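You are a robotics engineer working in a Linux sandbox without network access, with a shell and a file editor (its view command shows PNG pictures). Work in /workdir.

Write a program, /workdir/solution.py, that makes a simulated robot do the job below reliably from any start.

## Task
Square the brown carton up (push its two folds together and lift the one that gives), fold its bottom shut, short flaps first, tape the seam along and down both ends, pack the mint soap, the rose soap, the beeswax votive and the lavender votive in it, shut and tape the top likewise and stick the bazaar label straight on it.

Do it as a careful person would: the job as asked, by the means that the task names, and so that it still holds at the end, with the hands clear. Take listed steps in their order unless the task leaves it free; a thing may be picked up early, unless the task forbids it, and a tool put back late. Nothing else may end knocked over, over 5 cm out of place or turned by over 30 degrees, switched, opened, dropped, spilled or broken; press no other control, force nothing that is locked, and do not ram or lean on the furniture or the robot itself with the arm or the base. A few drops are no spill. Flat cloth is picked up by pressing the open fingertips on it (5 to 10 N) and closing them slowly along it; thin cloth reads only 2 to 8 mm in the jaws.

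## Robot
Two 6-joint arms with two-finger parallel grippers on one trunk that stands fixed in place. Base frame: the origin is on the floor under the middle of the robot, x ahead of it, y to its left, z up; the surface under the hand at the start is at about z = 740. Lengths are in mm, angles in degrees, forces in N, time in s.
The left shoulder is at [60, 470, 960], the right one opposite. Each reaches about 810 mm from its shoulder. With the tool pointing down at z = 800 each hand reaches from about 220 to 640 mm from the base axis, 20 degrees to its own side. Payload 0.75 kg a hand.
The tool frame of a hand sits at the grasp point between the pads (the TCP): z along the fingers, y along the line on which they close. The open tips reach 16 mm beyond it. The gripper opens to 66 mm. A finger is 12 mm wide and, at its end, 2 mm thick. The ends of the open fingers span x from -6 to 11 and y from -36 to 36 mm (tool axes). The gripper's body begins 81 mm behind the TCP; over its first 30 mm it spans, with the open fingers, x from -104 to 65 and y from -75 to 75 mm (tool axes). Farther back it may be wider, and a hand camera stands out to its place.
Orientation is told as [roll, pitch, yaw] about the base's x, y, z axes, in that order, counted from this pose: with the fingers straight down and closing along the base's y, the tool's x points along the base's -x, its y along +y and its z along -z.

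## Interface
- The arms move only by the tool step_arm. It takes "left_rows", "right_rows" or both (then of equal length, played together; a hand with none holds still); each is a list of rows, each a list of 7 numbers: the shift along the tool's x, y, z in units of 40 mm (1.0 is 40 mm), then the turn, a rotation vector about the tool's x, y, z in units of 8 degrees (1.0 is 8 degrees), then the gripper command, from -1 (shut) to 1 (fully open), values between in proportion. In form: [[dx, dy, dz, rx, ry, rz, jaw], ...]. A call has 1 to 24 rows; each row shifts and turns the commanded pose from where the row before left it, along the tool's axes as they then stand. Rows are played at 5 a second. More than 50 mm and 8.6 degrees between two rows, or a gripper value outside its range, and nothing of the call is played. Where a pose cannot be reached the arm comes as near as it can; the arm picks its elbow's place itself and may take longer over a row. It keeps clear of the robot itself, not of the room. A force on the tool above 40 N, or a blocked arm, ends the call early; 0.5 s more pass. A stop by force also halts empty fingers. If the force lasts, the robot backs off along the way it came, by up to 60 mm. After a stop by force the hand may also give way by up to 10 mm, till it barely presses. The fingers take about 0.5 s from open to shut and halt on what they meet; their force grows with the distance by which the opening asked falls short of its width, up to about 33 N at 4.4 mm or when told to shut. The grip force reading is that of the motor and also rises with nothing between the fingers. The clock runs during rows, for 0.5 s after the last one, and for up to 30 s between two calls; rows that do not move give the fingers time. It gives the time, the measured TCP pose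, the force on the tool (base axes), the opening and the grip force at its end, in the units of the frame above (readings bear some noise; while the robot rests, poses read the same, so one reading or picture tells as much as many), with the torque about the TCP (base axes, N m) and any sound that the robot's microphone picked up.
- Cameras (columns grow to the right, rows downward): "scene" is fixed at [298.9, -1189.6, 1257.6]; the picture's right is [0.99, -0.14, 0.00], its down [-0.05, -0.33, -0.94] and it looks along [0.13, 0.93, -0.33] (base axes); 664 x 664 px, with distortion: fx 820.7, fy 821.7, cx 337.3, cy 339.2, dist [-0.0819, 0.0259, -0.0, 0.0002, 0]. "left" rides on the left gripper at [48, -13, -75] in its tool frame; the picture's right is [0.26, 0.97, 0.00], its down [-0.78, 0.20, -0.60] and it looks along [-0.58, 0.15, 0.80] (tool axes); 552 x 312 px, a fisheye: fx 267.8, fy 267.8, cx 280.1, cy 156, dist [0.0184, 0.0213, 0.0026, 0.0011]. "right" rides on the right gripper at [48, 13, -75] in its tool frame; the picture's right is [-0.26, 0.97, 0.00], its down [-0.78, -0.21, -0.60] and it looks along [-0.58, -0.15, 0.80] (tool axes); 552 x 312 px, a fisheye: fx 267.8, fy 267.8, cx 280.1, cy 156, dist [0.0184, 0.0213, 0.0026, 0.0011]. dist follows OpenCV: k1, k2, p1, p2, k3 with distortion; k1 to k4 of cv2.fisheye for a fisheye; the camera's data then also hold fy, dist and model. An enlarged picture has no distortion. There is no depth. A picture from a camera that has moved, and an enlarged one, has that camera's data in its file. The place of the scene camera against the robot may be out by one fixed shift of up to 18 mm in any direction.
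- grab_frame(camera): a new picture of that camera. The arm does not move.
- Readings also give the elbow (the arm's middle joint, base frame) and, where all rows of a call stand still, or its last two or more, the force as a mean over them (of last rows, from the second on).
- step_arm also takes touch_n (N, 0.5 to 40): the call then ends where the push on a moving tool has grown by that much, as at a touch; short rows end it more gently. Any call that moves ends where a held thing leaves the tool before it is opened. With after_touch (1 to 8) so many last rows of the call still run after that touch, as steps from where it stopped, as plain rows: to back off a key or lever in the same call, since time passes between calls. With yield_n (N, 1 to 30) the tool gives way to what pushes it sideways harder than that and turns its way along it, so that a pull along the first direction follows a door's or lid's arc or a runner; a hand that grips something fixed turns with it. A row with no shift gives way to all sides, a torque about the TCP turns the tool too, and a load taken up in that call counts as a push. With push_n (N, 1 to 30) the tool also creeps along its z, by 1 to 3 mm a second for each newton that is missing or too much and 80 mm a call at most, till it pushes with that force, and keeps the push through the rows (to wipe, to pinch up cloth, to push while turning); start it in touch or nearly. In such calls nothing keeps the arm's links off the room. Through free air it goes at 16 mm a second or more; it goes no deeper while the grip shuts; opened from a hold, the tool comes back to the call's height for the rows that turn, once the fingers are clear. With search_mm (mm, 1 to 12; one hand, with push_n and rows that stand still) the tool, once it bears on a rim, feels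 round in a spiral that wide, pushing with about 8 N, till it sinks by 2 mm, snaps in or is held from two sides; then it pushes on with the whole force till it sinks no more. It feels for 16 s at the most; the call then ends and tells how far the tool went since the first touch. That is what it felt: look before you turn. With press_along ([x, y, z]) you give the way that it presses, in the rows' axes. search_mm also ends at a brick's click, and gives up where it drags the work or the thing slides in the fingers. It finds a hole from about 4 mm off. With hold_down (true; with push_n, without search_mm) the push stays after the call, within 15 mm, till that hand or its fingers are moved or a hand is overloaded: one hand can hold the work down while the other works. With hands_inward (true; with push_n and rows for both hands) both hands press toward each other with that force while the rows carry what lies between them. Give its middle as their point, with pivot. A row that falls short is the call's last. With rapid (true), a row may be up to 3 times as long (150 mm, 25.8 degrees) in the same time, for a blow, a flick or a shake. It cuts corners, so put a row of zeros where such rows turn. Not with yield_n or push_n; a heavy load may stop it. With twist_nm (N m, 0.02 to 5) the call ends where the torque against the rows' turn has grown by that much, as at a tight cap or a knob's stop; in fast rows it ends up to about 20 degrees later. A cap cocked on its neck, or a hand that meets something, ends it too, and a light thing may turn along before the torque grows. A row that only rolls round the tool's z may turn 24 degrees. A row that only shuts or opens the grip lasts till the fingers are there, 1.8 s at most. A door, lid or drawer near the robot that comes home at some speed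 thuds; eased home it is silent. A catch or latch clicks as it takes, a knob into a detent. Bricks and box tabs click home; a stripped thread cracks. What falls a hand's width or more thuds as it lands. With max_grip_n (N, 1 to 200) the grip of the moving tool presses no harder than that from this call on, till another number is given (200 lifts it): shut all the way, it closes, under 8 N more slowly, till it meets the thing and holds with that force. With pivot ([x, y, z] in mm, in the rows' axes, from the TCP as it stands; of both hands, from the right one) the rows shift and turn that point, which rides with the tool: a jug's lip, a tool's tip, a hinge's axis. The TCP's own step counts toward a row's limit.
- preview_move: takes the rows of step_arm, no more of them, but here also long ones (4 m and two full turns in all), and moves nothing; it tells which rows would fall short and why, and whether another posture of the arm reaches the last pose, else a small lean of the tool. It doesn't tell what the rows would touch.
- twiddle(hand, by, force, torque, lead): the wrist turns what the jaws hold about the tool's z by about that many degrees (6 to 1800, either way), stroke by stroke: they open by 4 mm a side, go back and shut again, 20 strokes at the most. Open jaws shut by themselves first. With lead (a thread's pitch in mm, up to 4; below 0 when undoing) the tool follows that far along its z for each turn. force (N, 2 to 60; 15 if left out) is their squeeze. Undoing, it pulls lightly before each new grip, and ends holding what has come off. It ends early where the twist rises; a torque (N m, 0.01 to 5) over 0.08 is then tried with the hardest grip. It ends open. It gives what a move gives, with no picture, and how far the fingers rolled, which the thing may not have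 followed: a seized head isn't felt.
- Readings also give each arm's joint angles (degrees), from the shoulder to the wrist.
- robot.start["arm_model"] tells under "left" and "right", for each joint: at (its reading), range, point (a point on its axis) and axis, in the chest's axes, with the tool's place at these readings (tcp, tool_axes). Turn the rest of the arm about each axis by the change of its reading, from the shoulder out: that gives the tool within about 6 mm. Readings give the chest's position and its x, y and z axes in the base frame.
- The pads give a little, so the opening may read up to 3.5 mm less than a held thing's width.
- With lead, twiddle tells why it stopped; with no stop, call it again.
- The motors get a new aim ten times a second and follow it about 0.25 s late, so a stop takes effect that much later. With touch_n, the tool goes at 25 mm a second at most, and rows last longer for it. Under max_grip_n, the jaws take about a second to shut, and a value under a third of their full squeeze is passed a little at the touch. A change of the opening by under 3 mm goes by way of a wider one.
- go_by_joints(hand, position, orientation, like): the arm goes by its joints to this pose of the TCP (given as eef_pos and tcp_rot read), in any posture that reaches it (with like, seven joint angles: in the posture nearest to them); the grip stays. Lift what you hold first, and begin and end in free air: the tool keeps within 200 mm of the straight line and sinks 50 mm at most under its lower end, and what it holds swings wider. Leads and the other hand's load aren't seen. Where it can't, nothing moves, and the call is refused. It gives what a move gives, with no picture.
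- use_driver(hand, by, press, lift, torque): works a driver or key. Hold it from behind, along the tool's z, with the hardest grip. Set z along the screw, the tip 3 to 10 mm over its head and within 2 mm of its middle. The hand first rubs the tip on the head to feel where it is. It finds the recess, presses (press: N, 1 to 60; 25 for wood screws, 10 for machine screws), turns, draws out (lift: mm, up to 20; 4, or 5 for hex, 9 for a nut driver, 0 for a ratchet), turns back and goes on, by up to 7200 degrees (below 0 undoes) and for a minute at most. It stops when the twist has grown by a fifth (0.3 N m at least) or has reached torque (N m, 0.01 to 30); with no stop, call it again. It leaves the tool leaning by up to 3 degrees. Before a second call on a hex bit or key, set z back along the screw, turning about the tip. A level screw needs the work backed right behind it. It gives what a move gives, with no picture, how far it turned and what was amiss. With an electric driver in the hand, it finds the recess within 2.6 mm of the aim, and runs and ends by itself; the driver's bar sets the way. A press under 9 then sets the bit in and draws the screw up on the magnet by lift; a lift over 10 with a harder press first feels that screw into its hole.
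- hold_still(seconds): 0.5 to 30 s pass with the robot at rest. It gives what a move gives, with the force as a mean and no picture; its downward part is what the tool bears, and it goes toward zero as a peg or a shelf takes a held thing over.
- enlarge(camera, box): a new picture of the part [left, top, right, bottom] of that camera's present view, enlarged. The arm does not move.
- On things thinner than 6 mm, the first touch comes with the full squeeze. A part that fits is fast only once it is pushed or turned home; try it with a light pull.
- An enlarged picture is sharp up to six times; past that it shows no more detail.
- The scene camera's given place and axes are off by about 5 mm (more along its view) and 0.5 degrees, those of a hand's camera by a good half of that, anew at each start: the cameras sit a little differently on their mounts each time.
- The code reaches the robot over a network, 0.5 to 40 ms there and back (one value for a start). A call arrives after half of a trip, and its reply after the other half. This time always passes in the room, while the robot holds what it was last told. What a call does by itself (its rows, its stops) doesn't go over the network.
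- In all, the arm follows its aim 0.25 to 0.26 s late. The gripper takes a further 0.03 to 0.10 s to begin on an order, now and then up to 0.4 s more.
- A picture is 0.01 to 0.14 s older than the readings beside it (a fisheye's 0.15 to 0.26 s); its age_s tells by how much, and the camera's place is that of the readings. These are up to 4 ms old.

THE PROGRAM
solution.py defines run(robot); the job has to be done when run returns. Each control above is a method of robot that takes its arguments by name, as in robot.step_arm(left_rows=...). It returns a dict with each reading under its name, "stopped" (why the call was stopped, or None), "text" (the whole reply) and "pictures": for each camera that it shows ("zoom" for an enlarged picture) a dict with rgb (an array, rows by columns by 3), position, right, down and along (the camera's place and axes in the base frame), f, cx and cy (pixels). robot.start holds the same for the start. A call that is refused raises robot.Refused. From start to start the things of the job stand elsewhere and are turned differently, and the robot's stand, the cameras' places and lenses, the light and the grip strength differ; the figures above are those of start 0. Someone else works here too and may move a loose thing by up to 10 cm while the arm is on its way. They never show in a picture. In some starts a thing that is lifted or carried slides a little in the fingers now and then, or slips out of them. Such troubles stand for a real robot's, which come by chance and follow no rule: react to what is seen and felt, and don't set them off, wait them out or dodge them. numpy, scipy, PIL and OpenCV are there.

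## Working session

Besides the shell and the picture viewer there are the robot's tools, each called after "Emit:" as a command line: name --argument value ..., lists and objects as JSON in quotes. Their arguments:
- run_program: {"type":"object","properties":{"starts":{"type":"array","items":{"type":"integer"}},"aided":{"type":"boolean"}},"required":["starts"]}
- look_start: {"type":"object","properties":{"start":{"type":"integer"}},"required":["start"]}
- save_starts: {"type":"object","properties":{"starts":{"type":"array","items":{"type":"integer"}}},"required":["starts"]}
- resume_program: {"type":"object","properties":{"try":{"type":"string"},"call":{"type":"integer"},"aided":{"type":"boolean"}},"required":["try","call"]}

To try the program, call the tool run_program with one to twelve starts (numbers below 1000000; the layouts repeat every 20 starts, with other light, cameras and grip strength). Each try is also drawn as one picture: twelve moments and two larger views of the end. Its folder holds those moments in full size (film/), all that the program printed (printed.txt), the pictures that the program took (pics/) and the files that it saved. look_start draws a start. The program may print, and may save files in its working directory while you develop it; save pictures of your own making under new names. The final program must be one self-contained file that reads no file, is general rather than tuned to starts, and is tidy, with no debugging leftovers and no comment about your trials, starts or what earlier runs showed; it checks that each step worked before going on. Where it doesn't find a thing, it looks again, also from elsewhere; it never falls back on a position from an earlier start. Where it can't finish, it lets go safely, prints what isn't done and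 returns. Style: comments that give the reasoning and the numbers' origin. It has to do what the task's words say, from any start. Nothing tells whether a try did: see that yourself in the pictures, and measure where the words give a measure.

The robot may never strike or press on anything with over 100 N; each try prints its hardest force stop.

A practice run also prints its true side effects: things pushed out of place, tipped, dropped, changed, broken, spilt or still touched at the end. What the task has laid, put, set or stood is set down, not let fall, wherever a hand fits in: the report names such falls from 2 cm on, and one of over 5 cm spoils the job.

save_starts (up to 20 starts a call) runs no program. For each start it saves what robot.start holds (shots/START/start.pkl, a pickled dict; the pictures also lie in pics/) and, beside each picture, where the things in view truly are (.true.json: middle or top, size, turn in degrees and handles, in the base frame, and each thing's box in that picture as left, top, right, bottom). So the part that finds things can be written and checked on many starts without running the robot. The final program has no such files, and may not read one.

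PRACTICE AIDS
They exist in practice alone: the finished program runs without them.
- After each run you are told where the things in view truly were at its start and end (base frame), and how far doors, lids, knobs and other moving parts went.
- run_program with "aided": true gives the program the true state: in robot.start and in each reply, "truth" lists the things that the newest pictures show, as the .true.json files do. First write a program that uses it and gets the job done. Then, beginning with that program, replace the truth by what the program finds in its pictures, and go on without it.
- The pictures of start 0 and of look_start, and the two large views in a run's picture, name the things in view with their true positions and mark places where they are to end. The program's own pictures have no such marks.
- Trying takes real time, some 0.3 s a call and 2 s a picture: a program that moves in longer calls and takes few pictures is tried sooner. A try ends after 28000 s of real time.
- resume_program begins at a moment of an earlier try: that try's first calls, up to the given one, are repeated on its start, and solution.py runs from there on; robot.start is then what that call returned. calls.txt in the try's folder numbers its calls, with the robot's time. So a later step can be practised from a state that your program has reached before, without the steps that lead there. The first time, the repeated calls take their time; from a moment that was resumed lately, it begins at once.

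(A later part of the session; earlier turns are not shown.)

```bash
cd /workdir && cat fin/03see.py fin/05things.py
```

```text
# ---------------------------------------------------------------- pictures

# Hue, saturation and the play in hue of each colour, once the table's grey is made neutral.
COLOURS = {"card": (34, 0.43, 15), "green": (130, 0.26, 35), "pink": (338, 0.24, 24), "yellow": (48, 0.68, 14),
           "violet": (270, 0.30, 28), "red": (2, 0.62, 14), "tape": (30, 0.72, 9)}


def ramp(x, low, high):
    return np.clip((x - low) / (high - low), 0, 1)


class View:
    """A hand camera's fisheye picture: turns points of the base frame into pixels, and pixels into colours."""

    def __init__(self, picture, hand, read_p, read_R, read_q):
        self.hand, self.read = hand, (read_p, read_R, read_q)
        u, _, vt = np.linalg.svd(np.column_stack([picture["right"], picture["down"], picture["along"]]))
        self.p, self.R = vec(*picture["position"]), u @ vt
        self.mount = read_R.T @ (self.p - read_p), read_R.T @ self.R
        self.f, self.c = vec(picture["f"], picture["fy"]), vec(picture["cx"], picture["cy"])
        self.k = picture["dist"]
        self.rgb = np.ascontiguousarray(picture["rgb"])
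        # The nearly grey parts, mostly the table, tell the colour cast and the exposure.
        some = self.rgb[::4, ::4].reshape(-1, 3).astype(np.float32)
        some = some[(some.max(1) > 90) & (some.max(1) < 245) & (some.min(1) > 0.85 * some.max(1))]
        grey = np.median(some, 0) if len(some) > 200 else np.float32([170, 170, 170])
        self.hsv = cv2.split(cv2.cvtColor(self.rgb / grey, cv2.COLOR_RGB2HSV))
        self.blind = np.zeros(self.rgb.shape[:2], bool)
        self.maps = {}

    def corrected(self, errors):
        """The same picture, from where the camera truly was if its arm has those errors."""
        view = copy.copy(self)
        p, R = errors.true_pose(self.hand, *self.read)
        view.p, view.R = p + R @ (self.mount[0] + errors.camera), R @ from_rotvec(errors.tilt) @ self.mount[1]
        return view

    def pixels(self, points):
        c = (points - self.p) @ self.R
        r = np.maximum(norm(c[..., :2]), 1e-9)
        a = np.minimum(np.arctan2(r, c[..., 2]), 1.5)
        a = a * np.polyval([*self.k[::-1], 1], a * a)
        return c[..., :2] * (a / r)[..., None] * self.f + self.c

    def hide(self, centres, radii):
        """Marks the robot's own black parts, which lie within those balls, as telling nothing."""
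        cover = np.zeros(self.blind.shape, np.uint8)
        for pixel, distance, radius in zip(self.pixels(centres), norm(centres - self.p), radii + 9):
            if distance > radius:
                cv2.circle(cover, pixel.astype(int), int(self.f[0] * math.asin(radius / distance)), 1, -1)
        _, s, v = self.hsv
        black = cover & ((v < 0.22) | (v < 0.62) & (s < 0.27))
        self.blind |= cv2.dilate(black, np.ones((3, 3))) > 0

    def colour(self, name):
        """How well each pixel matches a colour, from 0 to 1; NaN where the robot is in the way."""
        if name not in self.maps:
            h, s, v = self.hsv
            if name == "black":
                match = ramp(v, 0.85, 0.5) * ramp(s, 0.45, 0.3)
            elif name == "white":
                match = ramp(v, 0.6, 1.35) * ramp(s, 0.3, 0.15)
            elif name == "shade":      # no match, but the brightness, in which a step of 8 % makes an edge
                match = 2.5 * np.log(v + 0.05)
            elif name == "table":
                match = ramp(np.abs(v - 1), 0.45, 0.3) * ramp(s, 0.15, 0.09)
            else:
                hue, saturation, play = COLOURS[name]
                match = ramp(s / saturation, 0.25, 0.85) * np.exp(-(wrap(h - hue) / play) ** 4) * ramp(v, 0.12, 0.25)
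                if name in ("green", "pink"):
                    match = self.with_glare(match * ramp(s, 0.6, 0.5))
            self.maps[name] = np.where(self.blind, np.nan, match).astype(np.float32)
        return self.maps[name]

    def with_glare(self, match):
        """Glare bleaches a soap's top, which still belongs to the coloured sides that it adjoins."""
        glare = ((self.rgb.max(2) > 250) | (self.hsv[2] > 1.35)) & (self.hsv[1] < 0.22)
        count, labels, stats, _ = cv2.connectedComponentsWithStats(np.uint8(glare))
        border = np.bincount(labels[cv2.dilate(np.uint8(match > 0.5), np.ones((3, 3))) > 0], minlength=count)
        adjoins = (border > np.sqrt(stats[:, cv2.CC_STAT_AREA])) & (np.arange(count) > 0)
        return np.maximum(match, adjoins[labels])

    def sample(self, name, points):
        """That colour's match at a grid of points."""
        return sample(self.colour(name), self.pixels(points))


def sample(image, pixels):
    pixels = pixels.astype(np.float32)
    return cv2.remap(image, pixels[..., 0], pixels[..., 1], cv2.INTER_LINEAR, borderValue=math.nan)


# ---------------------------------------------------------------- fitting outlines to pictures

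SQUARE = np.array([(1, 1), (-1, 1), (-1, -1), (1, -1)], float)
CIRCLE = np.array([(cosd(a), sind(a)) for a in np.arange(0, 360, 22.5)]) * 1.01
Fit = namedtuple("Fit", "x share count doubt")


def faces(box):
    """A box's cross-section, and the normals and distances of its faces: the sides, then top and bottom."""
    corners = (CIRCLE if box.round else SQUARE) * box.half[:2]
    normals = np.cross(np.roll(corners, -1, 0) @ [X, Y] - corners @ [X, Y], Z)
    normals /= norm(normals)[:, None]
    return corners, np.vstack([normals, Z, -Z]), np.r_[(normals[:, :2] * corners).sum(1), box.half[2], box.half[2]]


def first_hit(boxes, eye, points):
    """Where the lines from the eye through the points first meet a box: 1 is at the point, inf is nowhere."""
    found = np.full(points.shape[:-1], np.inf)
    for box in boxes:
        _, normals, distances = faces(box)
        rate = (points - eye) @ box.R @ normals.T
        t = (distances - normals @ box.R.T @ (eye - box.p)) / np.where(np.abs(rate) < 1e-9, 1e-9, rate)
        enter, leave = np.where(rate < 0, t, 0).max(-1), np.where(rate > 0, t, np.inf).min(-1)
        found = np.where(enter < leave, np.minimum(found, enter), found)
    return found


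def placed(boxes, index, local):
    places, axes = np.array([box.p for box in boxes]), np.array([box.R for box in boxes])
    return places[index] + np.einsum("nij,nj->ni", axes[index], local)


def outline(view, boxes, screens=(), inner=False, pitch=6.0):
    """Points about pitch pixels apart on the outline of the boxes, where no screen hides it.

    With inner, they lie instead on the edges at which one box stands in front of another.
    Gives each point's box, its place in that box's frame, and the outward direction in the picture.
    """
    index, local, along = [np.zeros(0, int)], [np.zeros((0, 3))], [np.zeros((0, 3))]
    for i, box in enumerate(boxes):
        corners, normals, distances = faces(box)
        facing = normals @ box.R.T @ (view.p - box.p) > distances
        sides, step = facing[:-2], pitch * norm(view.p - box.p) / view.f[0]
        top, bottom = (corners @ [X, Y] + Z * z for z in (box.half[2], -box.half[2]))
        # An edge is on the outline where just one of its two faces is turned to the camera.
        seen = np.r_[sides != facing[-2], sides != facing[-1], sides != np.roll(sides, 1)]
        starts = np.vstack([top, bottom, bottom])[seen]
        runs = np.vstack([np.roll(top, -1, 0), np.roll(bottom, -1, 0), top])[seen] - starts
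        counts = (norm(runs) / step + 0.75).astype(int)
        edge = np.repeat(np.arange(len(runs)), counts)
        t = (np.arange(len(edge)) - (np.cumsum(counts) - counts)[edge] + 0.5) / counts[edge]
        index.append(np.full(len(edge), i))
        local.append(starts[edge] + runs[edge] * t[:, None])
        along.append(runs[edge] @ box.R.T)
    index, local, along = map(np.concatenate, (index, local, along))
    points = placed(boxes, index, local)
    sight = points - view.p
    out = np.cross(along, sight)      # one pixel outward
    out *= (np.sign((out * (points - placed(boxes, index, 0 * local))).sum(1))
            * norm(sight) / view.f[0] / np.maximum(norm(out), 1e-9))[:, None]
    beside = first_hit(boxes, view.p, points + out * vec(0.4, 3)[:, None, None])
    keep = (np.isfinite(beside) & (beside > 1 + 10 / norm(sight)) if inner else np.isinf(beside)).all(0)
    keep &= (first_hit(screens, view.p, points + out * vec(-3, 3)[:, None, None]) > 0.99).all(0)
    keep &= sight @ view.R[:, 2] > 0.3 * norm(sight)
    pixels = view.pixels(points)
    normal = (view.pixels(points + along / 100) - pixels)[:, ::-1] * (1, -1)
    normal *= (np.sign(((view.pixels(points + out) - pixels) * normal).sum(1)) / np.maximum(norm(normal), 1e-9))[:, None]
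    return index[keep], local[keep], normal[keep]


def edges(image, pixels, normals, reach, either_way):
    """How far out along each normal the image drops most steeply, and by how much (NaN where it is hidden)."""
    steps, n = np.arange(-reach - 3, reach + 4), 2 * reach + 1
    values = sample(image, pixels[:, None] + normals[:, None] * steps[:, None])
    drop = sum(w * (values[:, 3 - k:3 - k + n] - values[:, 3 + k:3 + k + n]) for k, w in ((1, 0.4), (2, 0.4), (3, 0.2)))
    hidden, drop = np.isnan(drop[:, reach]), np.nan_to_num(np.tanh(np.abs(drop)) if either_way else drop)
    best = np.argmax(drop * (1 - 0.5 * (steps[3:-3] / (reach + 1)) ** 2), 1).clip(1, n - 2)
    a, b, c = (drop[np.arange(len(drop)), best + k] for k in (-1, 0, 1))
    return best - reach + np.clip((c - a) / np.maximum(2 * (2 * b - a - c), 1e-6), -1, 1), np.where(hidden, np.nan, b)


def fit(model, guess, spread, reaches=(24, 24, 12, 12, 6, 6, 3, 3), start=None):
    """Moves the parameters till the model's outlines lie on the edges of their colours.

    model(parameters) lists (view, colour, boxes, screens); spread is how far each parameter may well lie from
    the guess. Each pass seeks edges within its reach in pixels. Also gives the share of the visible outline
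    that ends on an edge, the number of such points, and each parameter's standard error.
    """
    guess, spread = vec(*guess), vec(*spread)
    x = vec(*(guess if start is None else start))
    for reach in reaches:
        marks, visible = {}, 0
        for i, (view, colour, boxes, screens) in enumerate(model(x)):
            index, local, normal = outline(view, boxes, screens, colour == "shade")
            if len(index):
                pixels = view.pixels(placed(boxes, index, local))
                offset, drop = edges(view.colour(colour), pixels, normal, reach, colour == "shade")
                good = drop > 0.2
                visible += np.isfinite(drop).sum()
                if good.any():
                    marks[i] = [a[good] for a in (index, local, normal, (pixels * normal).sum(1) + offset, drop)]
        if not marks:
            return Fit(x, 0.0, 0, spread)

        def misses(parameters):
            parts = model(parameters)
            return np.concatenate([(parts[i][0].pixels(placed(parts[i][2], index, local)) * normal).sum(1) - goal
                                   for i, (index, local, normal, goal, _) in marks.items()])

        miss, strength = misses(x), ramp(np.concatenate([mark[4] for mark in marks.values()]), 0, 0.6)
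        slope = np.column_stack([(misses(x + nudge) - miss) * 50 for nudge in np.diag(spread / 50)])
        step = np.zeros(len(x))
        for scale in reach * vec(1, 0.6, 0.4, 0.3, 0.3):
            # Far misses count little; and as neighbours err together, each counts as good to half the reach.
            weight = strength / (1 + ((miss + slope @ step) / scale) ** 2) ** 2 / (reach / 2) ** 2
            firmness = slope.T @ (slope * weight[:, None]) + np.eye(len(x))
            step = -np.linalg.solve(firmness, slope.T @ (weight * miss) + (x - guess) / spread)
        x = x + step * spread
    count = int((np.abs(miss + slope @ step) < 1.5).sum())
    return Fit(x, min(1.0, count / max(visible, 1)), count, np.sqrt(np.diag(np.linalg.inv(firmness))) * spread)


def mottle(view, boxes, centre):
    """How far the picture is from showing card of one brightness on each box, and none beside them."""
    span, sight = np.arange(-170, 171, 3.0), (centre - view.p) / norm(centre - view.p)
    across = np.cross(sight, Z) / norm(sight[:2])
    points = centre + np.stack(np.meshgrid(span, span), -1) @ [across, np.cross(sight, across)]
    shade, card = view.sample("shade", points), view.sample("card", points)
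    hits = [np.full(shade.shape, 1e9)] + [first_hit([box], view.p, points) for box in boxes]
    shown = np.where(np.isnan(shade), -1, np.argmin(hits, 0))
    faces_cost = sum((np.minimum(np.abs(shade[on] - np.median(shade[on])), 1) + (1 - card[on]) / 2).sum()
                     for on in (shown == i for i in range(1, len(hits))) if on.any())
    return (card[shown == 0].sum() + faces_cost) / shade.size


CELL = 5.0      # the maps of the table, over all that the arms can reach, have cells this wide
CELLS = np.stack(np.meshgrid(np.arange(150, 850, CELL), np.arange(-800, 500, CELL), indexing="ij"), -1) @ [X, Y]


def chart(views, colour, z):
    """A map of where the views show a colour at height z, and of where they show anything."""
    total, seen = np.zeros((2, *CELLS.shape[:2]), np.float32)
    for view in views:
        match = view.sample(colour, CELLS + Z * z)
        # Near, steep views count most.
        weight = np.isfinite(match) * ((view.p[2] - z) / norm(CELLS + Z * z - view.p) ** 2 * 300) ** 3
        total += weight * np.nan_to_num(match)
        seen += weight
    return total / (seen + 1e-3), seen / (seen + 1e-3)


def search(views, parts, yaws, near=None, within=150.0):
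    """(score, x, y, yaw) where coloured parts, given about the origin, best match the table's maps.

    A part scores by how much more of its colour lies on it than in a 20 mm band round it.
    """
    span = CELL * np.arange(-50, 51)
    grid = np.stack(np.meshgrid(span, span, indexing="ij"), -1) @ [X, Y]
    heights = [np.mean([box.p[2] + np.abs(box.R[2]) @ box.half for box in boxes]) for _, boxes, _ in parts]
    maps = [chart(views, colour, z) for (colour, _, _), z in zip(parts, heights)]
    allowed = True if near is None else norm(CELLS - level(near, 0)) < within
    best = (-math.inf, 0.0, 0.0, 0.0)
    for yaw in yaws:
        score = 0.0
        for (_, boxes, _), (match, seen) in zip(parts, maps):
            gaps = np.min([box_gaps(box, grid + Z * box.p[2]) for box in moved(boxes, NIL, turn(Z, yaw))], 0)
            for sign, stencil in ((1, gaps < 1), (-1, (gaps > 5) & (gaps < 25))):
                sums = [cv2.filter2D(a, -1, np.float32(stencil / stencil.sum()), borderType=cv2.BORDER_CONSTANT)
                        for a in (match, seen)]
                score = score + (sign * sums[0] - 0.3 * (1 - sums[1])) / len(parts)
        cell = np.unravel_index(np.argmax(np.where(allowed, score, -9)), score.shape)
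        best = max(best, (float(score[cell]), *CELLS[cell][:2], float(yaw)))
    return best


# ---------------------------------------------------------------- the things, as measured in pictures

LONG, WIDE, FLAP, BOARD = 220.0, 150.0, 75.0, 3.4      # the carton's inside, its flaps' length, its board
HINGES = 47.3, 50.7      # from the middle of a wall to the creases of a short and of a long flap


class Carton:
    """The carton as a tube with x along its long walls and z toward the end that is being worked.

    Sides 0 and 2 face +x and -x and have the short flaps. skew is the angle between the walls;
    folds are the angles of that end's flaps, inward from straight, and then those of the far end's.
    """

    def __init__(self, p, R, skew=90.0, folds=(0,) * 8):
        self.p, self.R, self.skew, self.folds = p, R, skew, vec(*folds)

    @classmethod
    def lying(cls, x, y, yaw, skew):
        """On a long wall, whose left crease is at x, y, with the bottom flaps toward the robot."""
        u = heading(yaw)
        middle = vec(x, y, TABLE_Z + BOARD) + u * LONG / 2 + (u * cosd(skew) + Z * sind(skew)) * WIDE / 2
        return cls(middle, np.column_stack([u, Z, np.cross(u, Z)]), skew)

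    @classmethod
    def standing(cls, x, y, yaw, skew, *folds):
        """On the edges of its far flaps while those are open, else on its shut bottom."""
        rise = BOARD / 2 if folds[5] > 45 else FLAP * cosd(folds[5])
        return cls(vec(x, y, TABLE_Z + rise + HINGES[1]), turn(Z, yaw), skew, folds)

    @property
    def yaw(self):
        return azimuth(self.R[:, 0])

    @property
    def stands(self):
        return self.R[2, 2] > 0.9

    def out(self, k):
        return self.R @ heading(90 * k + (0 if k % 2 else self.skew - 90))

    def wall(self, k):
        to_wall = heading(self.skew) * WIDE if k % 2 else X * LONG
        return self.p + self.R @ to_wall / 2 * (1 if k < 2 else -1) + self.out(k) * BOARD / 2

    def hinge(self, k):
        return self.wall(k) + self.R[:, 2] * HINGES[k % 2]

    def by_hinge(self, k, inward, up, along=0.0):
        """A point by a standing carton's crease; along is counterclockwise, seen from above."""
        return self.hinge(k) - self.out(k) * inward + Z * up + np.cross(Z, self.out(k)) * along

    def on_flap(self, k, fold, r, along=0.0):
        return self.by_hinge(k, r * sind(fold), r * cosd(fold), along)

    @property
    def top(self):
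        """The middle of the seam, once the flaps are shut."""
        return self.p + Z * (HINGES[1] + BOARD / 2)

    def sides(self):
        """Each side's wall, its flap at the worked end and its far flap."""
        sides = []
        for k in range(4):
            R = np.column_stack([self.out(k), np.cross(self.R[:, 2], self.out(k)), self.R[:, 2]])
            width = LONG if k % 2 else WIDE
            sides.append([Box(self.wall(k), R, vec(BOARD / 2, width / 2 + 1, HINGES[k % 2]))])
            for end, fold in ((1, self.folds[k]), (-1, self.folds[k + 4])):
                axes = R @ turn(Y, -end * fold)
                middle = self.wall(k) + (R[:, 2] * HINGES[k % 2] + axes[:, 2] * FLAP / 2) * end
                sides[-1].append(Box(middle, axes, vec(BOARD, width - 3, FLAP) / 2))
        return sides

    def boxes(self):
        return [box for side in self.sides() for box in side]


# A loose thing: its coloured parts, the boxes that it fills, and the turn after which it looks the same.
Kind = namedtuple("Kind", "parts solid period")


def soap(colour):
    """70 long, 46 wide and 26 high, with a paper band round its middle."""
    ends = [block((0, y, 753), 0, (44, 20, 25)) for y in (-24.5, 24.5)]
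    return Kind([(colour, ends, [block((0, 0, 753), 0, (47, 28, 27))])], [block((0, 0, 753), 0, (46, 70, 26))], 180)


def votive(colour):
    """48 across and 36 high, with a paper band below its top 10."""
    top, band = block((0, 0, 771), 0, (48, 48, 10), True), block((0, 0, 753), 0, (48, 48, 25), True)
    return Kind([(colour, [top], [band])], [block((0, 0, 758), 0, (48, 48, 36), True)], 0)


def tape_gun():
    """On its side; x runs along the handle to the roller."""
    handle, roll = block((-90.7, -17.3, 769), 0, (125.5, 22, 34)), block((36, 9, 768), 0, (107, 107, 50), True)
    nose = block((105, -35, 769), 0, (97, 55, 58))
    return Kind([("red", [handle], [roll, block((-15, -17, 760), 0, (30, 40, 50))]), ("tape", [roll], [handle, nose])],
                [handle, block((36, 9, 769), 0, (110, 110, 58), True), nose], 360)


def feeder():
    """x runs along the label, which stands out over the feeder's near edge."""
    label, case = block((0, 0, 815), 0, (114, 76, 0.6)), block((26, 0, 777), 0, (118, 120, 74))
    return Kind([("white", [label], []), ("black", [case], [label])], [label, case], 360)


FLAT = Carton.lying(-185, 0, 0, 2.0).boxes()      # the folded board keeps its walls 2 degrees apart
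GOODS = {"beeswax votive": votive("yellow"), "lavender votive": votive("violet"),
         "mint soap": soap("green"), "rose soap": soap("pink")}
KINDS = {"flat carton": Kind([("card", FLAT, [])], FLAT, 180), "tape gun": tape_gun(), "label": feeder(), **GOODS}


def is_soap(name):
    return "soap" in name


def at_place(boxes, place):
    """Boxes given about the origin, moved to a place: x, y, yaw and, unless it is on the table, a rise."""
    return moved(boxes, level(place, sum(place[3:])), turn(Z, place[2]))


def seen_parts(views, places, names, walls=()):
    """The named things' coloured parts in each view, with whatever may hide them, as fit takes them."""
    solids = {name: at_place(KINDS[name].solid, place) for name, place in places.items() if name != "flat carton"}
    parts = [(colour, at_place(boxes, places[name]), at_place(screens, places[name]) + list(walls)
              + [box for other in solids if other != name for box in solids[other]])
             for name in names for colour, boxes, screens in KINDS[name].parts]
    return [(view, *part) for view in views for part in parts]


def seek(views, name, near=None):
    """(score, place) of a thing by the maps of the table; yaws are told as they lie ahead of the robot."""
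    kind = KINDS[name]
    first = -180 if name == "flat carton" else -90      # the carton's x points to the robot's right
    score, *place = search(views, kind.parts, range(first, first + max(kind.period, 1), 10), near)
    return score, vec(*place)


# How far an arm's joints, shoulder, camera and camera tilt may well be off.
ERROR_SPREAD = [1.5, 0.7, 0.7, 3, 2, 3] + [4] * 3 + [2.5] * 3 + [0.4] * 3


def calibrate(views, places, errors, reaches):
    """Both arms' errors and the things' places, such that all views agree."""
    def unpack(x):
        return (dict(zip(places, x[30:].reshape(-1, 3))),
                dict(zip(SIDE, map(Errors.of, x[:30].reshape(2, -1)))))

    def model(x):
        places, errors = unpack(x)
        return seen_parts([view.corrected(errors[view.hand]) for view in views], places, places)

    found = fit(model, np.r_[np.zeros(30), *places.values()], ERROR_SPREAD * 2 + [25, 25, 12] * len(places), reaches,
                np.r_[*errors["left"], *errors["right"], *places.values()])
    return *unpack(found.x), found.share


def table_edges(views):
    """The x of the table's near edge and the y of its left one: where its grey sets in most steeply."""
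    match, seen = chart(views, "table", TABLE_Z)
    xs, ys = CELLS[:, 0, 0], CELLS[0, :, 1]
    rise = cv2.blur(np.diff(match, axis=0) * seen[1:] * seen[:-1], (1, 3))[:, np.abs(ys + 220) < 350].mean(1)
    fall = cv2.blur(-np.diff(match, axis=1) * seen[:, 1:] * seen[:, :-1], (3, 1))[np.abs(xs - 500) < 150].mean(0)
    return xs[np.argmax(rise * (xs[1:] < 400))] + CELL / 2, ys[np.argmax(fall * (ys[1:] > 50))] + CELL / 2
```

```bash
cd /workdir && cat fin/04arm.py
```

```text
# ---------------------------------------------------------------- driving the arms

# The joints' friction and give, from readings in free air and against the table.
DEAD_BAND = vec(0.14, 0.62, 0.4, 0.2, 0.22, 0.2)      # how far a joint trails its command
SAG = vec(0, -0.8, -0.42, 0, 0, 0)                    # what the arm's own weight adds to that
STIFF = vec(72, 330, 280, 40, 80, 20)                 # N m a radian
ROW_MM, ROW_DEG = 36.0, 6.2      # a row's limits (50 mm, 8.6 degrees), less room for the lead on friction
OPEN, SHUT = 66.0, 0.0
NO_LOAD = np.zeros((0, 4))      # a load is a list of balls in the tool's frame

# A wanted pose with the jaws' opening and the force to push with; what is left out stays as it was.
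Row = namedtuple("Row", "p R jaw push q", defaults=(None,) * 5)
STAY = Row()
Plan = namedtuple("Plan", "hand way qs gap worth")


def tip_row(tip, R, jaw=None, push=None):
    return Row(tcp(tip, R), R, jaw, push)


class Errors(namedtuple("Errors", "joints shift camera tilt")):
    """How an arm truly differs from its readings: its joints' zeros, its shoulder's place and its camera's mount."""

    @classmethod
    def of(cls, x):
        return cls(*np.split(x, [6, 9, 12]))

    def true_pose(self, hand, p, R, q):
        (p0, R0), (p1, R1) = tool_pose(hand, q), tool_pose(hand, q + self.joints)
        return p + p1 - p0 + self.shift, R1 @ R0.T @ R


class Arm:
    """One arm: where it truly is (at, axes), what is wanted (p, R, q), and the command sent to get that."""

    def __init__(self, hand, reply):
        self.hand, self.errors = hand, Errors.of(np.zeros(15))
        self.bias, self.trim, self.push, self.load = SAG, np.zeros(6), NIL, NO_LOAD
        self.jaw = min(OPEN, reply[hand + "_opening"])
        self.read(reply)
        self.restart(*self.neutral())

    def read(self, reply):
        h = self.hand
        self.reading = (vec(*reply[h + "_eef_pos"]),
                        Rotation.from_euler("xyz", reply[h + "_tcp_rot"], degrees=True).as_matrix() @ DOWN,
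                        np.delete(vec(*reply[h + "_joint angles"]), 2))
        self.opening = reply[h + "_opening"]
        self.correct(self.errors)

    def correct(self, errors):
        self.errors = errors
        self.at, self.axes = errors.true_pose(self.hand, *self.reading)
        self.joints = self.reading[2] + errors.joints

    @property
    def tip(self):
        return self.at + self.axes[:, 2] * 16

    @property
    def busy(self):
        return self.push.any() or len(self.load) > 0

    def pose(self, q):
        p, R = tool_pose(self.hand, q)
        return p + self.errors.shift, R

    def posture(self, p, R, like):
        return nearest_posture(self.hand, p - self.errors.shift, R, like)

    def command(self, q, lead=0.0):
        return tool_pose(self.hand, q - self.errors.joints + self.bias + self.trim + lead)

    def present(self):
        """The posture that puts the tool where it stands; near the wrist's dead point, the joints as read."""
        found = postures(self.hand, self.at - self.errors.shift, self.axes)
        return next((q for q in found if np.abs(q - self.joints).max() < 10), self.joints)

    def neutral(self):
        """The command that would hold the tool where it stands."""
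        return self.command(self.present())

    def restart(self, p, R):
        """The command is known to be this pose; what is wanted is where the tool stands."""
        self.sent, self.push = (p, R), NIL
        self.p, self.R, self.q = self.at, self.axes, self.joints
        q = nearest_posture(self.hand, p, R, self.reading[2])
        self.lead = np.zeros(6) if q is None else np.clip((q - self.reading[2] - self.bias - self.trim) / DEAD_BAND, -1, 1)

    def resync(self, share=1.0):
        """After a move through free air, the command must be about the one that leaves the tool here.

        The rows only tell changes, so what is known of the command drifts, by a degree in a thousand calls.
        """
        (p0, R0), (p, R) = self.sent, self.command(self.present(), self.lead * DEAD_BAND)
        self.sent = p0 + (p - p0) * share, R0 @ from_rotvec(rotvec(R0.T @ R) * share)
        if share == 1:
            self.p, self.R, self.q = self.at, self.axes, self.present()

    def balls(self, jaw=None):
        return np.vstack([hand_balls(self.hand, max(self.jaw, self.opening) if jaw is None else jaw), self.load])

    def filled(self, way):
        """The way from the wanted pose on, with nothing left out."""
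        rows = [Row(self.p, self.R, self.jaw, self.push)]
        for row in way:
            rows.append(Row(*(old if new is None else new for old, new in zip(rows[-1], row))))
        return rows

    def glide(self, start, goal, jaw, speed):
        """Rows that turn all joints evenly to a posture, which also passes the wrist's dead point."""
        marks = np.linspace(0, 1, 41)
        places, axes = self.pose(start + (goal - start) * marks[:, None])
        spins = np.array([norm(rotvec(a.T @ b)) for a, b in zip(axes, axes[1:])])
        cost = np.maximum(norm(np.diff(places, axis=0)) / min(ROW_MM, speed / 5), spins / ROW_DEG)
        total = np.r_[0, np.cumsum(np.maximum(cost, np.abs(goal - start).max() / 40 / 12) + 1e-6)]
        ts = np.interp(np.linspace(0, total[-1], math.ceil(total[-1]) + 1)[1:], total, marks)
        return [Row(*self.pose(q), jaw, NIL, q) for q in start + (goal - start) * ts[:, None]]

    def steps(self, rows):
        """Each wanted row with its posture, its lead on the friction and its command."""
        last, lead, steps = self.q, self.lead, []
        for row in rows:
            q = self.posture(row.p, row.R, last) if row.q is None else row.q
            if q is None or np.abs(q - last).max() > 45:
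                raise Trouble(f"the {self.hand} arm cannot reach {np.round(row.p)} that way")
            lead = np.clip(lead + (q - last) / 0.12, -1, 1)
            # To push, each joint is told to go on by as much as it gives under that force.
            elbow, wrist, axes, _ = chain(self.hand, q)
            levers = row.p - np.array([shoulder(self.hand)] * 2 + [elbow] + [wrist] * 3)
            give = np.degrees(np.cross(axes, levers) @ row.push / 1000 / STIFF)
            steps.append((row._replace(q=q), lead, self.command(q, lead * DEAD_BAND + give)))
            last = q
        return steps

    def encode(self, steps):
        """The steps as step_arm takes them, and the commands that they come to within its limits."""
        (p0, R0), rows, commands = self.sent, [], []
        for row, _, (p, R) in steps:
            shift, spin = R0.T @ (p - p0), rotvec(R0.T @ R)
            shift, spin = shift * 49.5 / max(norm(shift), 49.5), spin * 8.5 / max(norm(spin), 8.5)
            p0, R0 = p0 + R0 @ shift, R0 @ from_rotvec(spin)
            rows.append([float(a) for a in (*shift / 40, *spin / 8, np.clip(row.jaw / 33 - 1, -1, 1))])
            commands.append((p0, R0))
        return rows, commands

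    def played(self, steps, commands, stop, short):
        (self.p, self.R, self.jaw, self.push, self.q), self.lead, _ = steps[-1]
        self.sent = commands[-1]
        if stop or short and not self.push.any():      # the command is then the measured pose
            self.restart(*self.neutral())


class Body:
    """The robot's calls, with both arms' true poses kept in the base frame."""

    def __init__(self, robot):
        self.robot, self.room, self.heard = robot, Room(), ""
        self.arms = {hand: Arm(hand, robot.start) for hand in SIDE}
        self.left, self.right = self.arms.values()

    def call(self, name, **arguments):
        try:
            reply = getattr(self.robot, name)(**arguments)
        except self.robot.Refused as refusal:
            raise Trouble(f"a call was refused: {refusal}") from refusal
        if "left_eef_pos" in reply:
            for arm in self.arms.values():
                arm.read(reply)
        self.heard += f"{reply.get('heard') or ''} "
        return reply

    def play(self, rows, may_stop=False, **options):
        """Plays wanted rows for one hand or both. A stop is Trouble, or else its reason is returned."""
        while any(rows.values()):
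            steps = {hand: self.arms[hand].steps(some)[:24] for hand, some in rows.items()}
            coded = {hand: self.arms[hand].encode(some) for hand, some in steps.items()}
            reply = self.call("step_arm", **{hand + "_rows": coded[hand][0] for hand in rows}, **options)
            # A row that falls short is the call's last too; the rows after it are still tried.
            stop, short = reply["stopped"], {key.split()[0]: why for key, why in reply.items() if "out of reach" in key}
            named = re.search(r"row (\d+)", f"{stop} {short}")
            count = int(named.group(1)) if named else 24
            for hand in rows:
                self.arms[hand].played(steps[hand][:count], coded[hand][1][:count], stop, hand in short)
            # A flap that springs from between the fingers also stops the call, which is no harm.
            if stop and ("left the tool" not in stop or any(len(self.arms[hand].load) for hand in rows)):
                if may_stop:
                    return stop
                raise Trouble(f"the {' and '.join(rows)} hand was stopped: {stop}")
            rows = {hand: some[count:] for hand, some in rows.items()}
        return None

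    def together(self, ways, speed=60.0, **options):
        """Moves the hands along straight legs, leg by leg in step."""
        rows = {hand: [] for hand in ways}
        ways = [self.arms[hand].filled(way) for hand, way in ways.items()]
        for legs in zip(*(zip(way, way[1:]) for way in ways)):
            spins = [rotvec(a.R.T @ b.R) for a, b in legs]
            n = math.ceil(max(*(norm(b.p - a.p) / min(ROW_MM, speed / 5) for a, b in legs),
                              *(norm(spin) / ROW_DEG for spin in spins), 1) - 1e-6)
            for some, (a, b), spin in zip(rows.values(), legs, spins):
                some += [Row(a.p + (b.p - a.p) * t, a.R @ from_rotvec(spin * t), b.jaw, a.push + (b.push - a.push) * t)
                         for t in np.arange(1, n + 1) / n]
        return self.play(rows, **options)

    def move(self, hand, *way, **options):
        return self.together({hand: way}, **options)

    def other(self, hand):
        """The balls round the other arm."""
        arm = self.left if hand == "right" else self.right
        points, radii = arm_balls(arm.hand, arm.q, arm.balls())
        return points[0], radii

    def choose(self, hand, options, jaw=SHUT, skip=(), enough=20.0, other=None):
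        """Of several (way, merit), the one that the arm follows best and with most room; None if it reaches none."""
        best, balls = None, self.arms[hand].balls(jaw)
        for way, merit in sorted(options, key=lambda option: -option[1]):
            if best and merit + enough <= best.worth:
                break
            way = self.arms[hand].filled(way)[1:] if any(row.p is None or row.R is None for row in way) else way
            strain, qs = follow(hand, way)
            if qs is not None and not (best and merit + enough - 20 * strain <= best.worth):
                # The table's height is known well, so the hand may come 15 mm nearer to it than to other things.
                gap = min(gaps.min() + 15 * (name == "table")
                          for name, gaps in self.room.gaps(hand, qs, balls, other, skip).items())
                # A millimetre of overlap weighs three times as much as one of spare room.
                worth = merit + min(gap, enough) + 2 * min(gap, 0) - 20 * strain - norm(qs[0] - self.arms[hand].q) / 100
                if not best or worth > best.worth:
                    best = Plan(hand, way, qs, gap, worth)
        return best

    def go(self, hand, row, like=None, speed=200.0):
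        """Goes to a pose through free air, round what stands in the room."""
        arm = self.arms[hand]
        jaw, arm.trim = arm.jaw if row.jaw is None else row.jaw, np.zeros(6)
        if np.abs(arm.joints - arm.q).max() > 20:      # the wrist has gone the other way round its dead point
            arm.resync()
        goal = arm.posture(row.p, row.R, arm.q if like is None else like)
        for _ in range(3):
            balls = arm.balls(max(jaw, arm.opening))
            vias = goal is not None and self.room.route(hand, arm.q, goal, balls, self.other(hand))
            if not vias:
                raise Trouble(f"the {hand} arm finds no way to {np.round(row.p)}")
            rows = [each for a, b in zip([arm.q] + vias, vias) for each in arm.glide(a, b, jaw, speed)]
            self.play({hand: rows + rows[-1:]})
            there = norm(arm.at - row.p) < 16 and np.abs(arm.joints - goal).max() < 5
            arm.resync(0.25 if there else 1)
            if there:
                return
        raise Trouble(f"the {hand} arm stays short of {np.round(row.p)}")

    def settle(self, *hands):
        """In free air: takes out what is left between the wanted pose and the true one."""
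        for _ in range(3):
            arms = [arm for arm in map(self.arms.get, hands) if norm(arm.p - arm.at) > 1.5]
            if not arms:
                return
            for arm in arms:
                error = arm.q - arm.joints
                off = np.abs(error) > 0.14
                # Only a joint that was pulled the right way and fell short needs more, and only at this place.
                arm.trim = np.clip(arm.trim + np.where(off & (arm.lead * error > 0), error, 0), -1, 1)
                arm.lead = np.where(off, np.sign(error), arm.lead)
            self.together({arm.hand: [STAY] for arm in arms})

    def begin(self, plan, what):
        """Goes to the start of a planned way and returns that way."""
        if plan is None:
            raise Trouble(f"no way is found to {what}")
        self.go(plan.hand, plan.way[0], plan.qs[0])
        self.settle(plan.hand)
        return plan.way

    def feel(self, hand, direction, reach, step=3.0, lag=3.0):
        """Steps along a direction and tells whether the hand was held up; it is left pressing by about lag mm.

        Friction makes the force reading jump by 10 N in free air, so a touch is told by the tool falling
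        behind its command instead; and as a joint may stick for one step, it has to do so twice.
        """
        arm = self.arms[hand]
        behind = [(arm.p - arm.at) @ direction] * 3
        for _ in range(math.ceil(reach / step) + 2):
            if self.move(hand, Row(arm.p + direction * step), may_stop=True):
                return True
            behind.append((arm.p - arm.at) @ direction)
            excess = behind[-1] - np.median(behind[-5:-2])
            if excess > max(lag, 1.3 * step) and min(np.diff(behind[-3:])) > 0.5 * step:
                self.move(hand, Row(arm.p - direction * (excess - lag)))
                return True
        return False

    def look(self, hand):
        arm = self.arms[hand]
        view = View(self.call("grab_frame", camera=hand)["pictures"][hand], hand, *arm.reading).corrected(arm.errors)
        for each in self.arms.values():
            points, radii = arm_balls(each.hand, each.joints, hand_balls(each.hand, each.opening))
            view.hide(points[0], radii)
        return view
```

```bash
cd /workdir && cat fin/07goods.py fin/11pack.py fin/13job.py
```

```text
# ---------------------------------------------------------------- moving the goods

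SEAM = 133.0      # the seam's azimuth at which the right wrist gets the gun over both ends of the carton
PACKING_LEANS = 26, 30      # steeper, the hand does not reach the carton's floor; flatter, it meets the rim
HANDOVER = vec(335, 65, TABLE_Z)      # beside the carton, where both hands reach well
SCATTER = (0, -8, 7), (8, 0, -7), (0, 8, -7), (-8, 0, 7)      # how far off in x, y and yaw a good may land
# The hand's lean forward and sideways, its azimuth against the thing's yaw, and how far past the middle it grips.
Grip = namedtuple("Grip", "lean side turn beyond")
ALL_LEANS = range(0, 65, 8)


def holding(name, place, grip, rise=0.0):
    """The tool's pose as it grips a good at a place: across a soap's width, or round a votive's upper half."""
    between = turn(Z, place[2] + grip.turn) @ turn(X, grip.side)      # the plane midway between the pads
    middle = level(place, TABLE_Z + (13 if is_soap(name) else 18) + rise)
    return Row(middle + between @ vec(grip.beyond, 0, 11.5), between @ aim(0, grip.lean))


def backed(row, back, up, jaw=None):
    """A pose behind and over a grip, from which neither pad sweeps across the thing."""
    return Row(row.p - row.R[:, 2] * back + unit(Z - row.R[:, 1] * row.R[2, 1]) * up, row.R, jaw)


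def squared(name, grip):
    """How a good comes to sit in a grip: held aslant, it turns square to the pads."""
    return grip._replace(side=0, turn=90 * np.sign(grip.turn) if is_soap(name) else grip.turn)


def footprint(boxes):
    """Points round the edges of boxes, seen from above."""
    ring = np.array([a + (b - a) * t for a, b in zip(SQUARE, np.roll(SQUARE, -1, 0)) for t in np.arange(0, 1, 0.1)])
    return np.vstack([box.p + (np.clip(ring / norm(ring)[:, None] if box.round else ring, -1, 1) * box.half[:2]) @ box.R.T[:2]
                      for box in boxes])


def apart(points, boxes):
    """The least level distance from each of the points to the upright boxes."""
    return np.min([box_gaps(box._replace(half=box.half + Z * 1000), points) for box in boxes], 0)


class Mover(Finder):
    """Picks the goods up and sets them down."""

    def __init__(self, robot):
        super().__init__(robot)
        self.held = None      # the good in the fingers, with its hand and its grip

    def grip_plan(self, hand, name, leans, place=None, jaw=OPEN, sides=(0,), skews=(0,), shifts=(0,), least=3):
        """(plan, grip) for taking a good with that hand, or (None, None) if the hand has less room than least."""
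        options = {}
        turns = product((90, -90), skews, shifts) if is_soap(name) else product(range(-180, 180, 15), (0,), (0,))
        for lean, side, (az, skew, shift) in product(leans, sides, turns):
            grip = Grip(lean, side, az + skew, shift)
            row = holding(name, self.places[name] if place is None else place, grip)
            # Leaning sideways, the upper finger barely gets past the top edge: of a soap at 20, of a votive at 30.
            merit = -abs(lean - 26) / 6 - side ** 2 / (25 if is_soap(name) else 90) - abs(skew) / 4 - abs(shift) / 8
            if norm(row.p - row.R[:, 2] * HAND - shoulder(hand)) < UPPER + FORE and merit > -20:
                options[grip] = [backed(row, 35, 40, jaw), row, Row(row.p + Z * 60, row.R)], merit
        plan = self.choose(hand, options.values(), jaw, (name,), 12)
        if plan is None or plan.gap < least or plan.worth < -25:
            return None, None
        return plan, next(grip for grip, (way, _) in options.items() if way is plan.way)

    def grip_plans(self, name):
        """The hands' ways to take a good, best first: plain ones, and then those that get by other things or reach far."""
        narrow = dict(leans=ALL_LEANS, jaw=59, shifts=(0, -16, 16), least=-4)
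        slanted = dict(leans=ALL_LEANS, sides=range(-30, 31, 10), skews=range(-24, 25, 12), shifts=(0, -10), least=-4)
        for kinds in ([dict(leans=(15, 28, 40))], [narrow, slanted]):
            found = [pair for hand, kind in product(SIDE, kinds) if (pair := self.grip_plan(hand, name, **kind))[0]]
            yield from sorted(found, key=lambda pair: -pair[0].worth)

    def take(self, name, plan, grip):
        """Grips a good and lifts it. Tells whether it is held; if not, its place is known anew."""
        hand, arm, was = plan.hand, self.arms[plan.hand], self.places[name]
        self.park(*set(SIDE) - {hand})
        above = self.begin(plan, f"grip the {name}")[0]
        if self.find(name, [self.look(hand)]) > 15:
            return False
        if norm(arm.p - above.p) > 1:      # it was not to be seen from there
            self.park(*set(SIDE) - {hand})
            self.begin(plan, f"grip the {name}")
        row = holding(name, self.places[name] if is_soap(name) else level(self.places[name], was[2]), grip)
        self.move(hand, backed(row, 20, 18), speed=80)
        if grip.side:      # the open jaws have only 4 mm to spare
            self.settle(hand)
        if not self.move(hand, row, speed=80, may_stop=True):
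            self.move(hand, Row(jaw=SHUT), STAY, STAY, max_grip_n=20)      # soap and wax are soft
            arm.load = np.array([[*(row.R.T @ (level(self.places[name], TABLE_Z + 15) - row.p)), 42 if is_soap(name) else 31]])
            # The goods are 46 and 48 across: less as the pads give, more if held aslant.
            if 40 < arm.opening < 58 and not self.move(hand, Row(row.p + Z * 60), speed=100, may_stop=True):
                self.forget(name)
                self.held = name, hand, grip
                return True
        self.release(hand, OPEN)
        self.move(hand, Row(above.p))
        self.find(name)
        return False

    def release(self, hand, jaw):
        self.move(hand, Row(jaw=min(jaw, OPEN)), STAY, STAY, max_grip_n=200)      # a limited grip would stay slow
        self.arms[hand].load, self.held = NO_LOAD, None

    def put(self, name, plan):
        """Sets the held good down at the end of the plan's way and draws the hand back along it."""
        arm = self.arms[plan.hand]
        *over, down = self.begin(plan, f"set the {name} down")
        self.move(plan.hand, *over[1:], Row(down.p + Z * 8), speed=80)
        self.feel(plan.hand, -Z, 24, lag=2)
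        self.release(plan.hand, arm.opening + 11)
        self.move(plan.hand, *over[::-1], speed=90)

    def put_aside(self):
        """Sets the held good on a free spot; one that has slipped out is noted as being below the hand."""
        name, hand, grip = self.held
        arm = self.arms[hand]
        place = level(arm.at, 0)
        if arm.opening > 40:
            plan, place = self.setting_plan(hand, name, squared(name, grip), [block(self.spot, SEAM, (LONG, WIDE, 1))], False)
            self.put(name, plan)
        else:
            self.release(hand, OPEN)
        self.note(name, place)

    def free_spots(self, hand, name, kept_free):
        """Places on the table in that hand's reach, best first: those with room, near where the hands pass things."""
        spots = (CELLS + Z * TABLE_Z)[::4, ::4].reshape(-1, 3)
        things = [box for other, boxes in self.room.items() for box in boxes if other not in ("table", name)]
        things += at_place([block((-150, -17, TABLE_Z), 0, (200, 120, 1))], self.places["tape gun"])      # the hand's room
        room = np.minimum(apart(spots, things) - 45, apart(spots, kept_free) - 30)
        good = ((room > 0) & (norm((spots - shoulder(hand))[:, :2]) < 630)
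                & (spots[:, 0] > self.edges[0] + 42) & (spots[:, 1] < self.edges[1] - 42))
        return spots[good][np.argsort((norm(spots - HANDOVER) / 6 - np.minimum(room, 30))[good])]

    def setting_plan(self, hand, name, grip, kept_free, for_packing):
        """(plan, place) for setting a good down outside those boxes, or (None, None)."""
        for spot in self.free_spots(hand, name, kept_free)[:60]:
            options = []
            for az in range(-180, 180, 15):
                place = vec(*spot[:2], az - grip.turn)
                askew = abs(wrap(az - 60, 180)) * is_soap(name)      # from the way the right hand points there
                if apart(footprint(at_place(GOODS[name].solid, place)), kept_free).min() > 3:
                    options.append(([holding(name, place, grip, 60), holding(name, place, grip)], -askew / 4, place))
            plan = self.choose(hand, [option[:2] for option in options], 58, (name,), 10)
            if plan and plan.gap > 4:
                place = next(place for way, _, place in options if way is plan.way)
                if not for_packing or all(self.grip_plan("right", name, PACKING_LEANS, place + off)[0] for off in SCATTER):
                    return plan, place
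        return None, None

    def moving_plans(self, name, kept_free, for_packing):
        for plan, grip in self.grip_plans(name):
            setting, place = self.setting_plan(plan.hand, name, squared(name, grip), kept_free, for_packing)
            if setting:
                return plan, grip, setting, place
        return None

    def relocate(self, name, kept_free, for_packing=False):
        """Sets a good down outside those boxes, and if so asked where the right hand can take it for packing."""
        for _ in range(4):
            plans = self.moving_plans(name, kept_free, for_packing)
            if plans is None:
                return False
            plan, grip, setting, place = plans
            if self.take(name, plan, grip):
                self.put(name, setting)
                self.note(name, place)
                self.find(name, [self.look(plan.hand)])
                return True
        raise Trouble(f"the {name} could not be taken")

    def clear_away(self, name, kept_free, for_packing=False):
        """Relocates a good; where the hands find no room for that, its neighbours go first."""
        others = [other for other in GOODS if other != name and len(self.places[other]) == 3]
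        others.sort(key=lambda other: norm((self.places[other] - self.places[name])[:2]))
        while not self.relocate(name, kept_free, for_packing):
            if not others:
                raise Trouble(f"no way is found to move the {name}")
            wanted = [block(self.places[name], 0, (150, 150, 1), True)] + [block(HANDOVER, 0, (110, 110, 1), True)] * for_packing
            self.relocate(others.pop(0), kept_free + wanted)

    def in_the_way(self, boxes, plans=()):
        """The goods that stand in those boxes or would be brushed by a hand that follows one of the plans."""
        gaps = [self.room.gaps(plan.hand, plan.qs, self.arms[plan.hand].balls(SHUT)) for plan in plans]
        return [name for name in GOODS if name in self.places
                and (apart(footprint(self.room[name]), boxes).min() < 0 or any(each[name].min() < 3 for each in gaps))]


# ---------------------------------------------------------------- packing

FLOOR = 2 * BOARD      # the carton's floor over the table
FLARE = -18.0          # the gripper's bracket needs the long flaps to lean out by this much
# Places (along, across) from the carton's middle. They leave a finger's room between the goods,
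# and keep them clear of the short flaps as those are creased.
SLOTS = {"mint soap": (35, 30), "rose soap": (-35, -30), "beeswax votive": (-25, 43), "lavender votive": (25, -43)}


def spreading(c, k, along, R, jaw, r):
    """The fingertips' way to bend a long flap outward, r from its crease, which resists with up to 450 N mm."""
    way = [tip_row(c.by_hinge(k, 22, up, along), R, jaw, NIL) for up in (110, r)]
    for fold, moment in (0, 0), (-8, 200), (-20, 290), (-35, 380), (-50, 450), (-50, 450), (-32, 150), (-15, 0):
        fold = min(fold, c.folds[k] - moment / 16)      # a flap that is bent already is a spring of 16 N mm a degree
        normal = c.out(k) * cosd(fold) + Z * sind(fold)
        way.append(tip_row(c.on_flap(k, fold, r, along) - normal * 5, R, jaw, normal * moment / r))
    return way + [tip_row(c.by_hinge(k, 8, up, along), R, jaw, NIL) for up in (60, 110)]


class Packer(Taper):
    """Spreads the upright carton's long flaps and fills it."""

    def pull_apart(self):
        """Both hands bend the long flaps outward against each other."""
        c, pairs = self.carton, []
        self.park(*SIDE)
        for along in (25, 45, 65):
            # The left fingertip pulls between the two right ones, so that the light carton cannot spin away.
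            options = [(spreading(c, 1, -along, aim(c.yaw + 90, lean, roll), OPEN, 60), 0) for lean, roll in product((-7, 0, 10), (0, 180))]
            right = self.choose("right", options, OPEN, ("carton flap 1",), 15)
            if right:
                points, radii = arm_balls("right", right.qs[3], self.right.balls(OPEN))
                axes = [aim(*way) for way in product(range(0, 360, 20), (10, 25, 40, 50), (0, 90, -90, 180))]
                options = [(spreading(c, 3, along, R, SHUT, 50), -along / 10) for R in axes if R[:, 2] @ c.out(3) > -0.12]
                left = self.choose("left", options, SHUT, ("carton flap 3",), 15, (points[0], radii))
                pairs += [(left, right)] * bool(left)
        self.in_step(pairs, "spread the long flaps")
        self.park("left")

    def spread(self):
        """Bends the long flaps outward. The left arm is too soft for that, so the far one is finished by its edge."""
        for k in (1, 1, 1, 3, 3, 3):
            if self.carton.folds[k] > FLARE:
                self.centre()
                if k == 1:
                    self.pull_apart()
                else:
                    self.bend("right", k, -56)
                self.see_carton({k: -25}, {k: -10}, {1: -25, 3: -25})
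        if max(self.carton.folds[[1, 3]]) > FLARE + 6:
            raise Trouble("the long flaps do not stay spread")
        self.centre()

    def packing_plan(self, name, grip):
        """The right hand's way into the carton, pointing across it and a little toward the nearest corner."""
        c, (along, across), options = self.carton, SLOTS[name], []
        spot = c.p + c.out(0) * along + c.out(3) * across
        for yaw in (6, 12, 18, 26) if is_soap(name) else (5, 15, 25, 35):
            place = vec(*spot[:2], c.yaw - 90 * np.sign(across) + yaw * np.sign(along * across) - grip.turn)
            options.append(([holding(name, place, grip, 180), holding(name, place, grip, FLOOR)], -yaw / 10, place))
        load, self.right.load = self.right.load, NO_LOAD      # the good itself is meant to come close
        plan = self.choose("right", [option[:2] for option in options], 57, ("table",))
        self.right.load = load
        return plan, plan and next(place for way, _, place in options if way is plan.way)

    def over_carton(self, place):
        return self.carton is not None and self.carton.folds[5] > 45 and norm((place - self.carton.p)[:2]) < LONG * 0.7

    def see_packed(self, name, place):
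        """Tells whether a good shows in the carton near that place."""
        for toward in (None, self.carton.yaw, self.carton.yaw - 90):
            view = self.look("right") if toward is None else self.look_at("right", level(place, TABLE_Z), 330, toward, 12)
            found = fit(lambda x: seen_parts([view], {**self.places, name: np.r_[x, FLOOR]}, [name], self.carton.boxes()),
                        place, (15, 15, 15), (16, 10, 6, 4, 3))
            if sound(found):
                self.note(name, np.r_[found.x, FLOOR])
                return True
        return False

    def pack(self, name):
        no_use = [block(self.carton.p, self.carton.yaw, (LONG + 30, WIDE + 70, 1))]
        for _ in range(7):
            if len(self.places[name]) > 3:      # it stands on the carton's floor
                self.see_carton()
                return
            plan, grip = self.grip_plan("right", name, PACKING_LEANS)
            if plan is None:
                no_use.append(block(self.places[name], 0, (1, 1, 1)))
                self.clear_away(name, no_use, True)
            elif self.take(name, plan, grip):
                plan, place = self.packing_plan(name, grip)
                self.put(name, plan)
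                self.note(name, place)
                if not self.see_packed(name, place):
                    self.find(name)
        raise Trouble(f"the {name} could not be packed")


# ---------------------------------------------------------------- the job

class Job(Labeller):
    def steps(self):
        """The job's steps in their order. Each begins from what is seen, and so may be begun again."""
        return [("look the table over", self.survey),
                ("square the carton", self.square),
                ("stand it on end", self.stand_up),
                ("fold the bottom's short flaps", self.fold_short_flaps),
                ("shut and tape the bottom", self.seal),
                ("turn the carton over", self.turn_over),
                ("spread the top's long flaps", self.spread),
                *((f"pack the {name}", lambda name=name: self.pack(name)) for name in SLOTS),
                ("fold the top's short flaps", self.fold_short_flaps),
                ("shut and tape the top", self.seal),
                ("lay the label on", self.lay_label),
                ("rub the label down", self.rub_label),
                ("draw the hands back", lambda: self.park(*SIDE))]

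    def turn_over(self):
        for _ in range(3):
            if self.carton.folds[5] > 45:
                return
            self.centre()
            self.carry(True)
        raise Trouble("the carton is not turned over")

    def let_go(self):
        """Lifts the hands off what they touch, sets down what they hold, and draws them back."""
        for hand, arm in reversed(self.arms.items()):      # the gun's tape tears while the left hand still presses
            if not self.parked(hand):
                arm.restart(*arm.neutral())
                self.move(hand, Row(arm.p + Z * np.clip(TABLE_Z + 330 - arm.p[2], 0, 110)), may_stop=True)
        if self.held:
            self.put_aside()
        elif self.gun_place is not None and "tape gun" not in self.places:
            self.put_gun()
        self.park(*SIDE)

    def look_again(self):
        """Finds the carton and the loose things as a mishap has left them."""
        if self.carton and self.carton.stands:
            self.see_carton({}, {1: 46, 3: 46})
        for name, place in list(self.places.items()):
            if len(place) == 3 and "unknown" not in self.room and not (name in GOODS and self.over_carton(place) and self.see_packed(name, place)):
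                self.find(name)

    def attempt(self, step):
        """Does a step, and after a mishap begins it again, twice at the most."""
        for again in (True, True, False):
            try:
                return step()
            except Trouble:
                if not again:
                    raise
                self.let_go()
                self.look_again()


def run(robot):
    job = Job(robot)
    steps = job.steps()
    try:
        while steps:
            job.attempt(steps[0][1])
            steps.pop(0)
    except Trouble as trouble:
        print(f"Stopped, because {trouble}. Not done: {'; '.join(what for what, _ in steps)}.")
        try:
            job.let_go()
        except Trouble as trouble:
            print(f"The hands stay where they are, because {trouble}.")
    else:
        print("The carton is packed, taped and labelled" + "".join(f", but {flaw}" for flaw in job.flaws) + ".")
```

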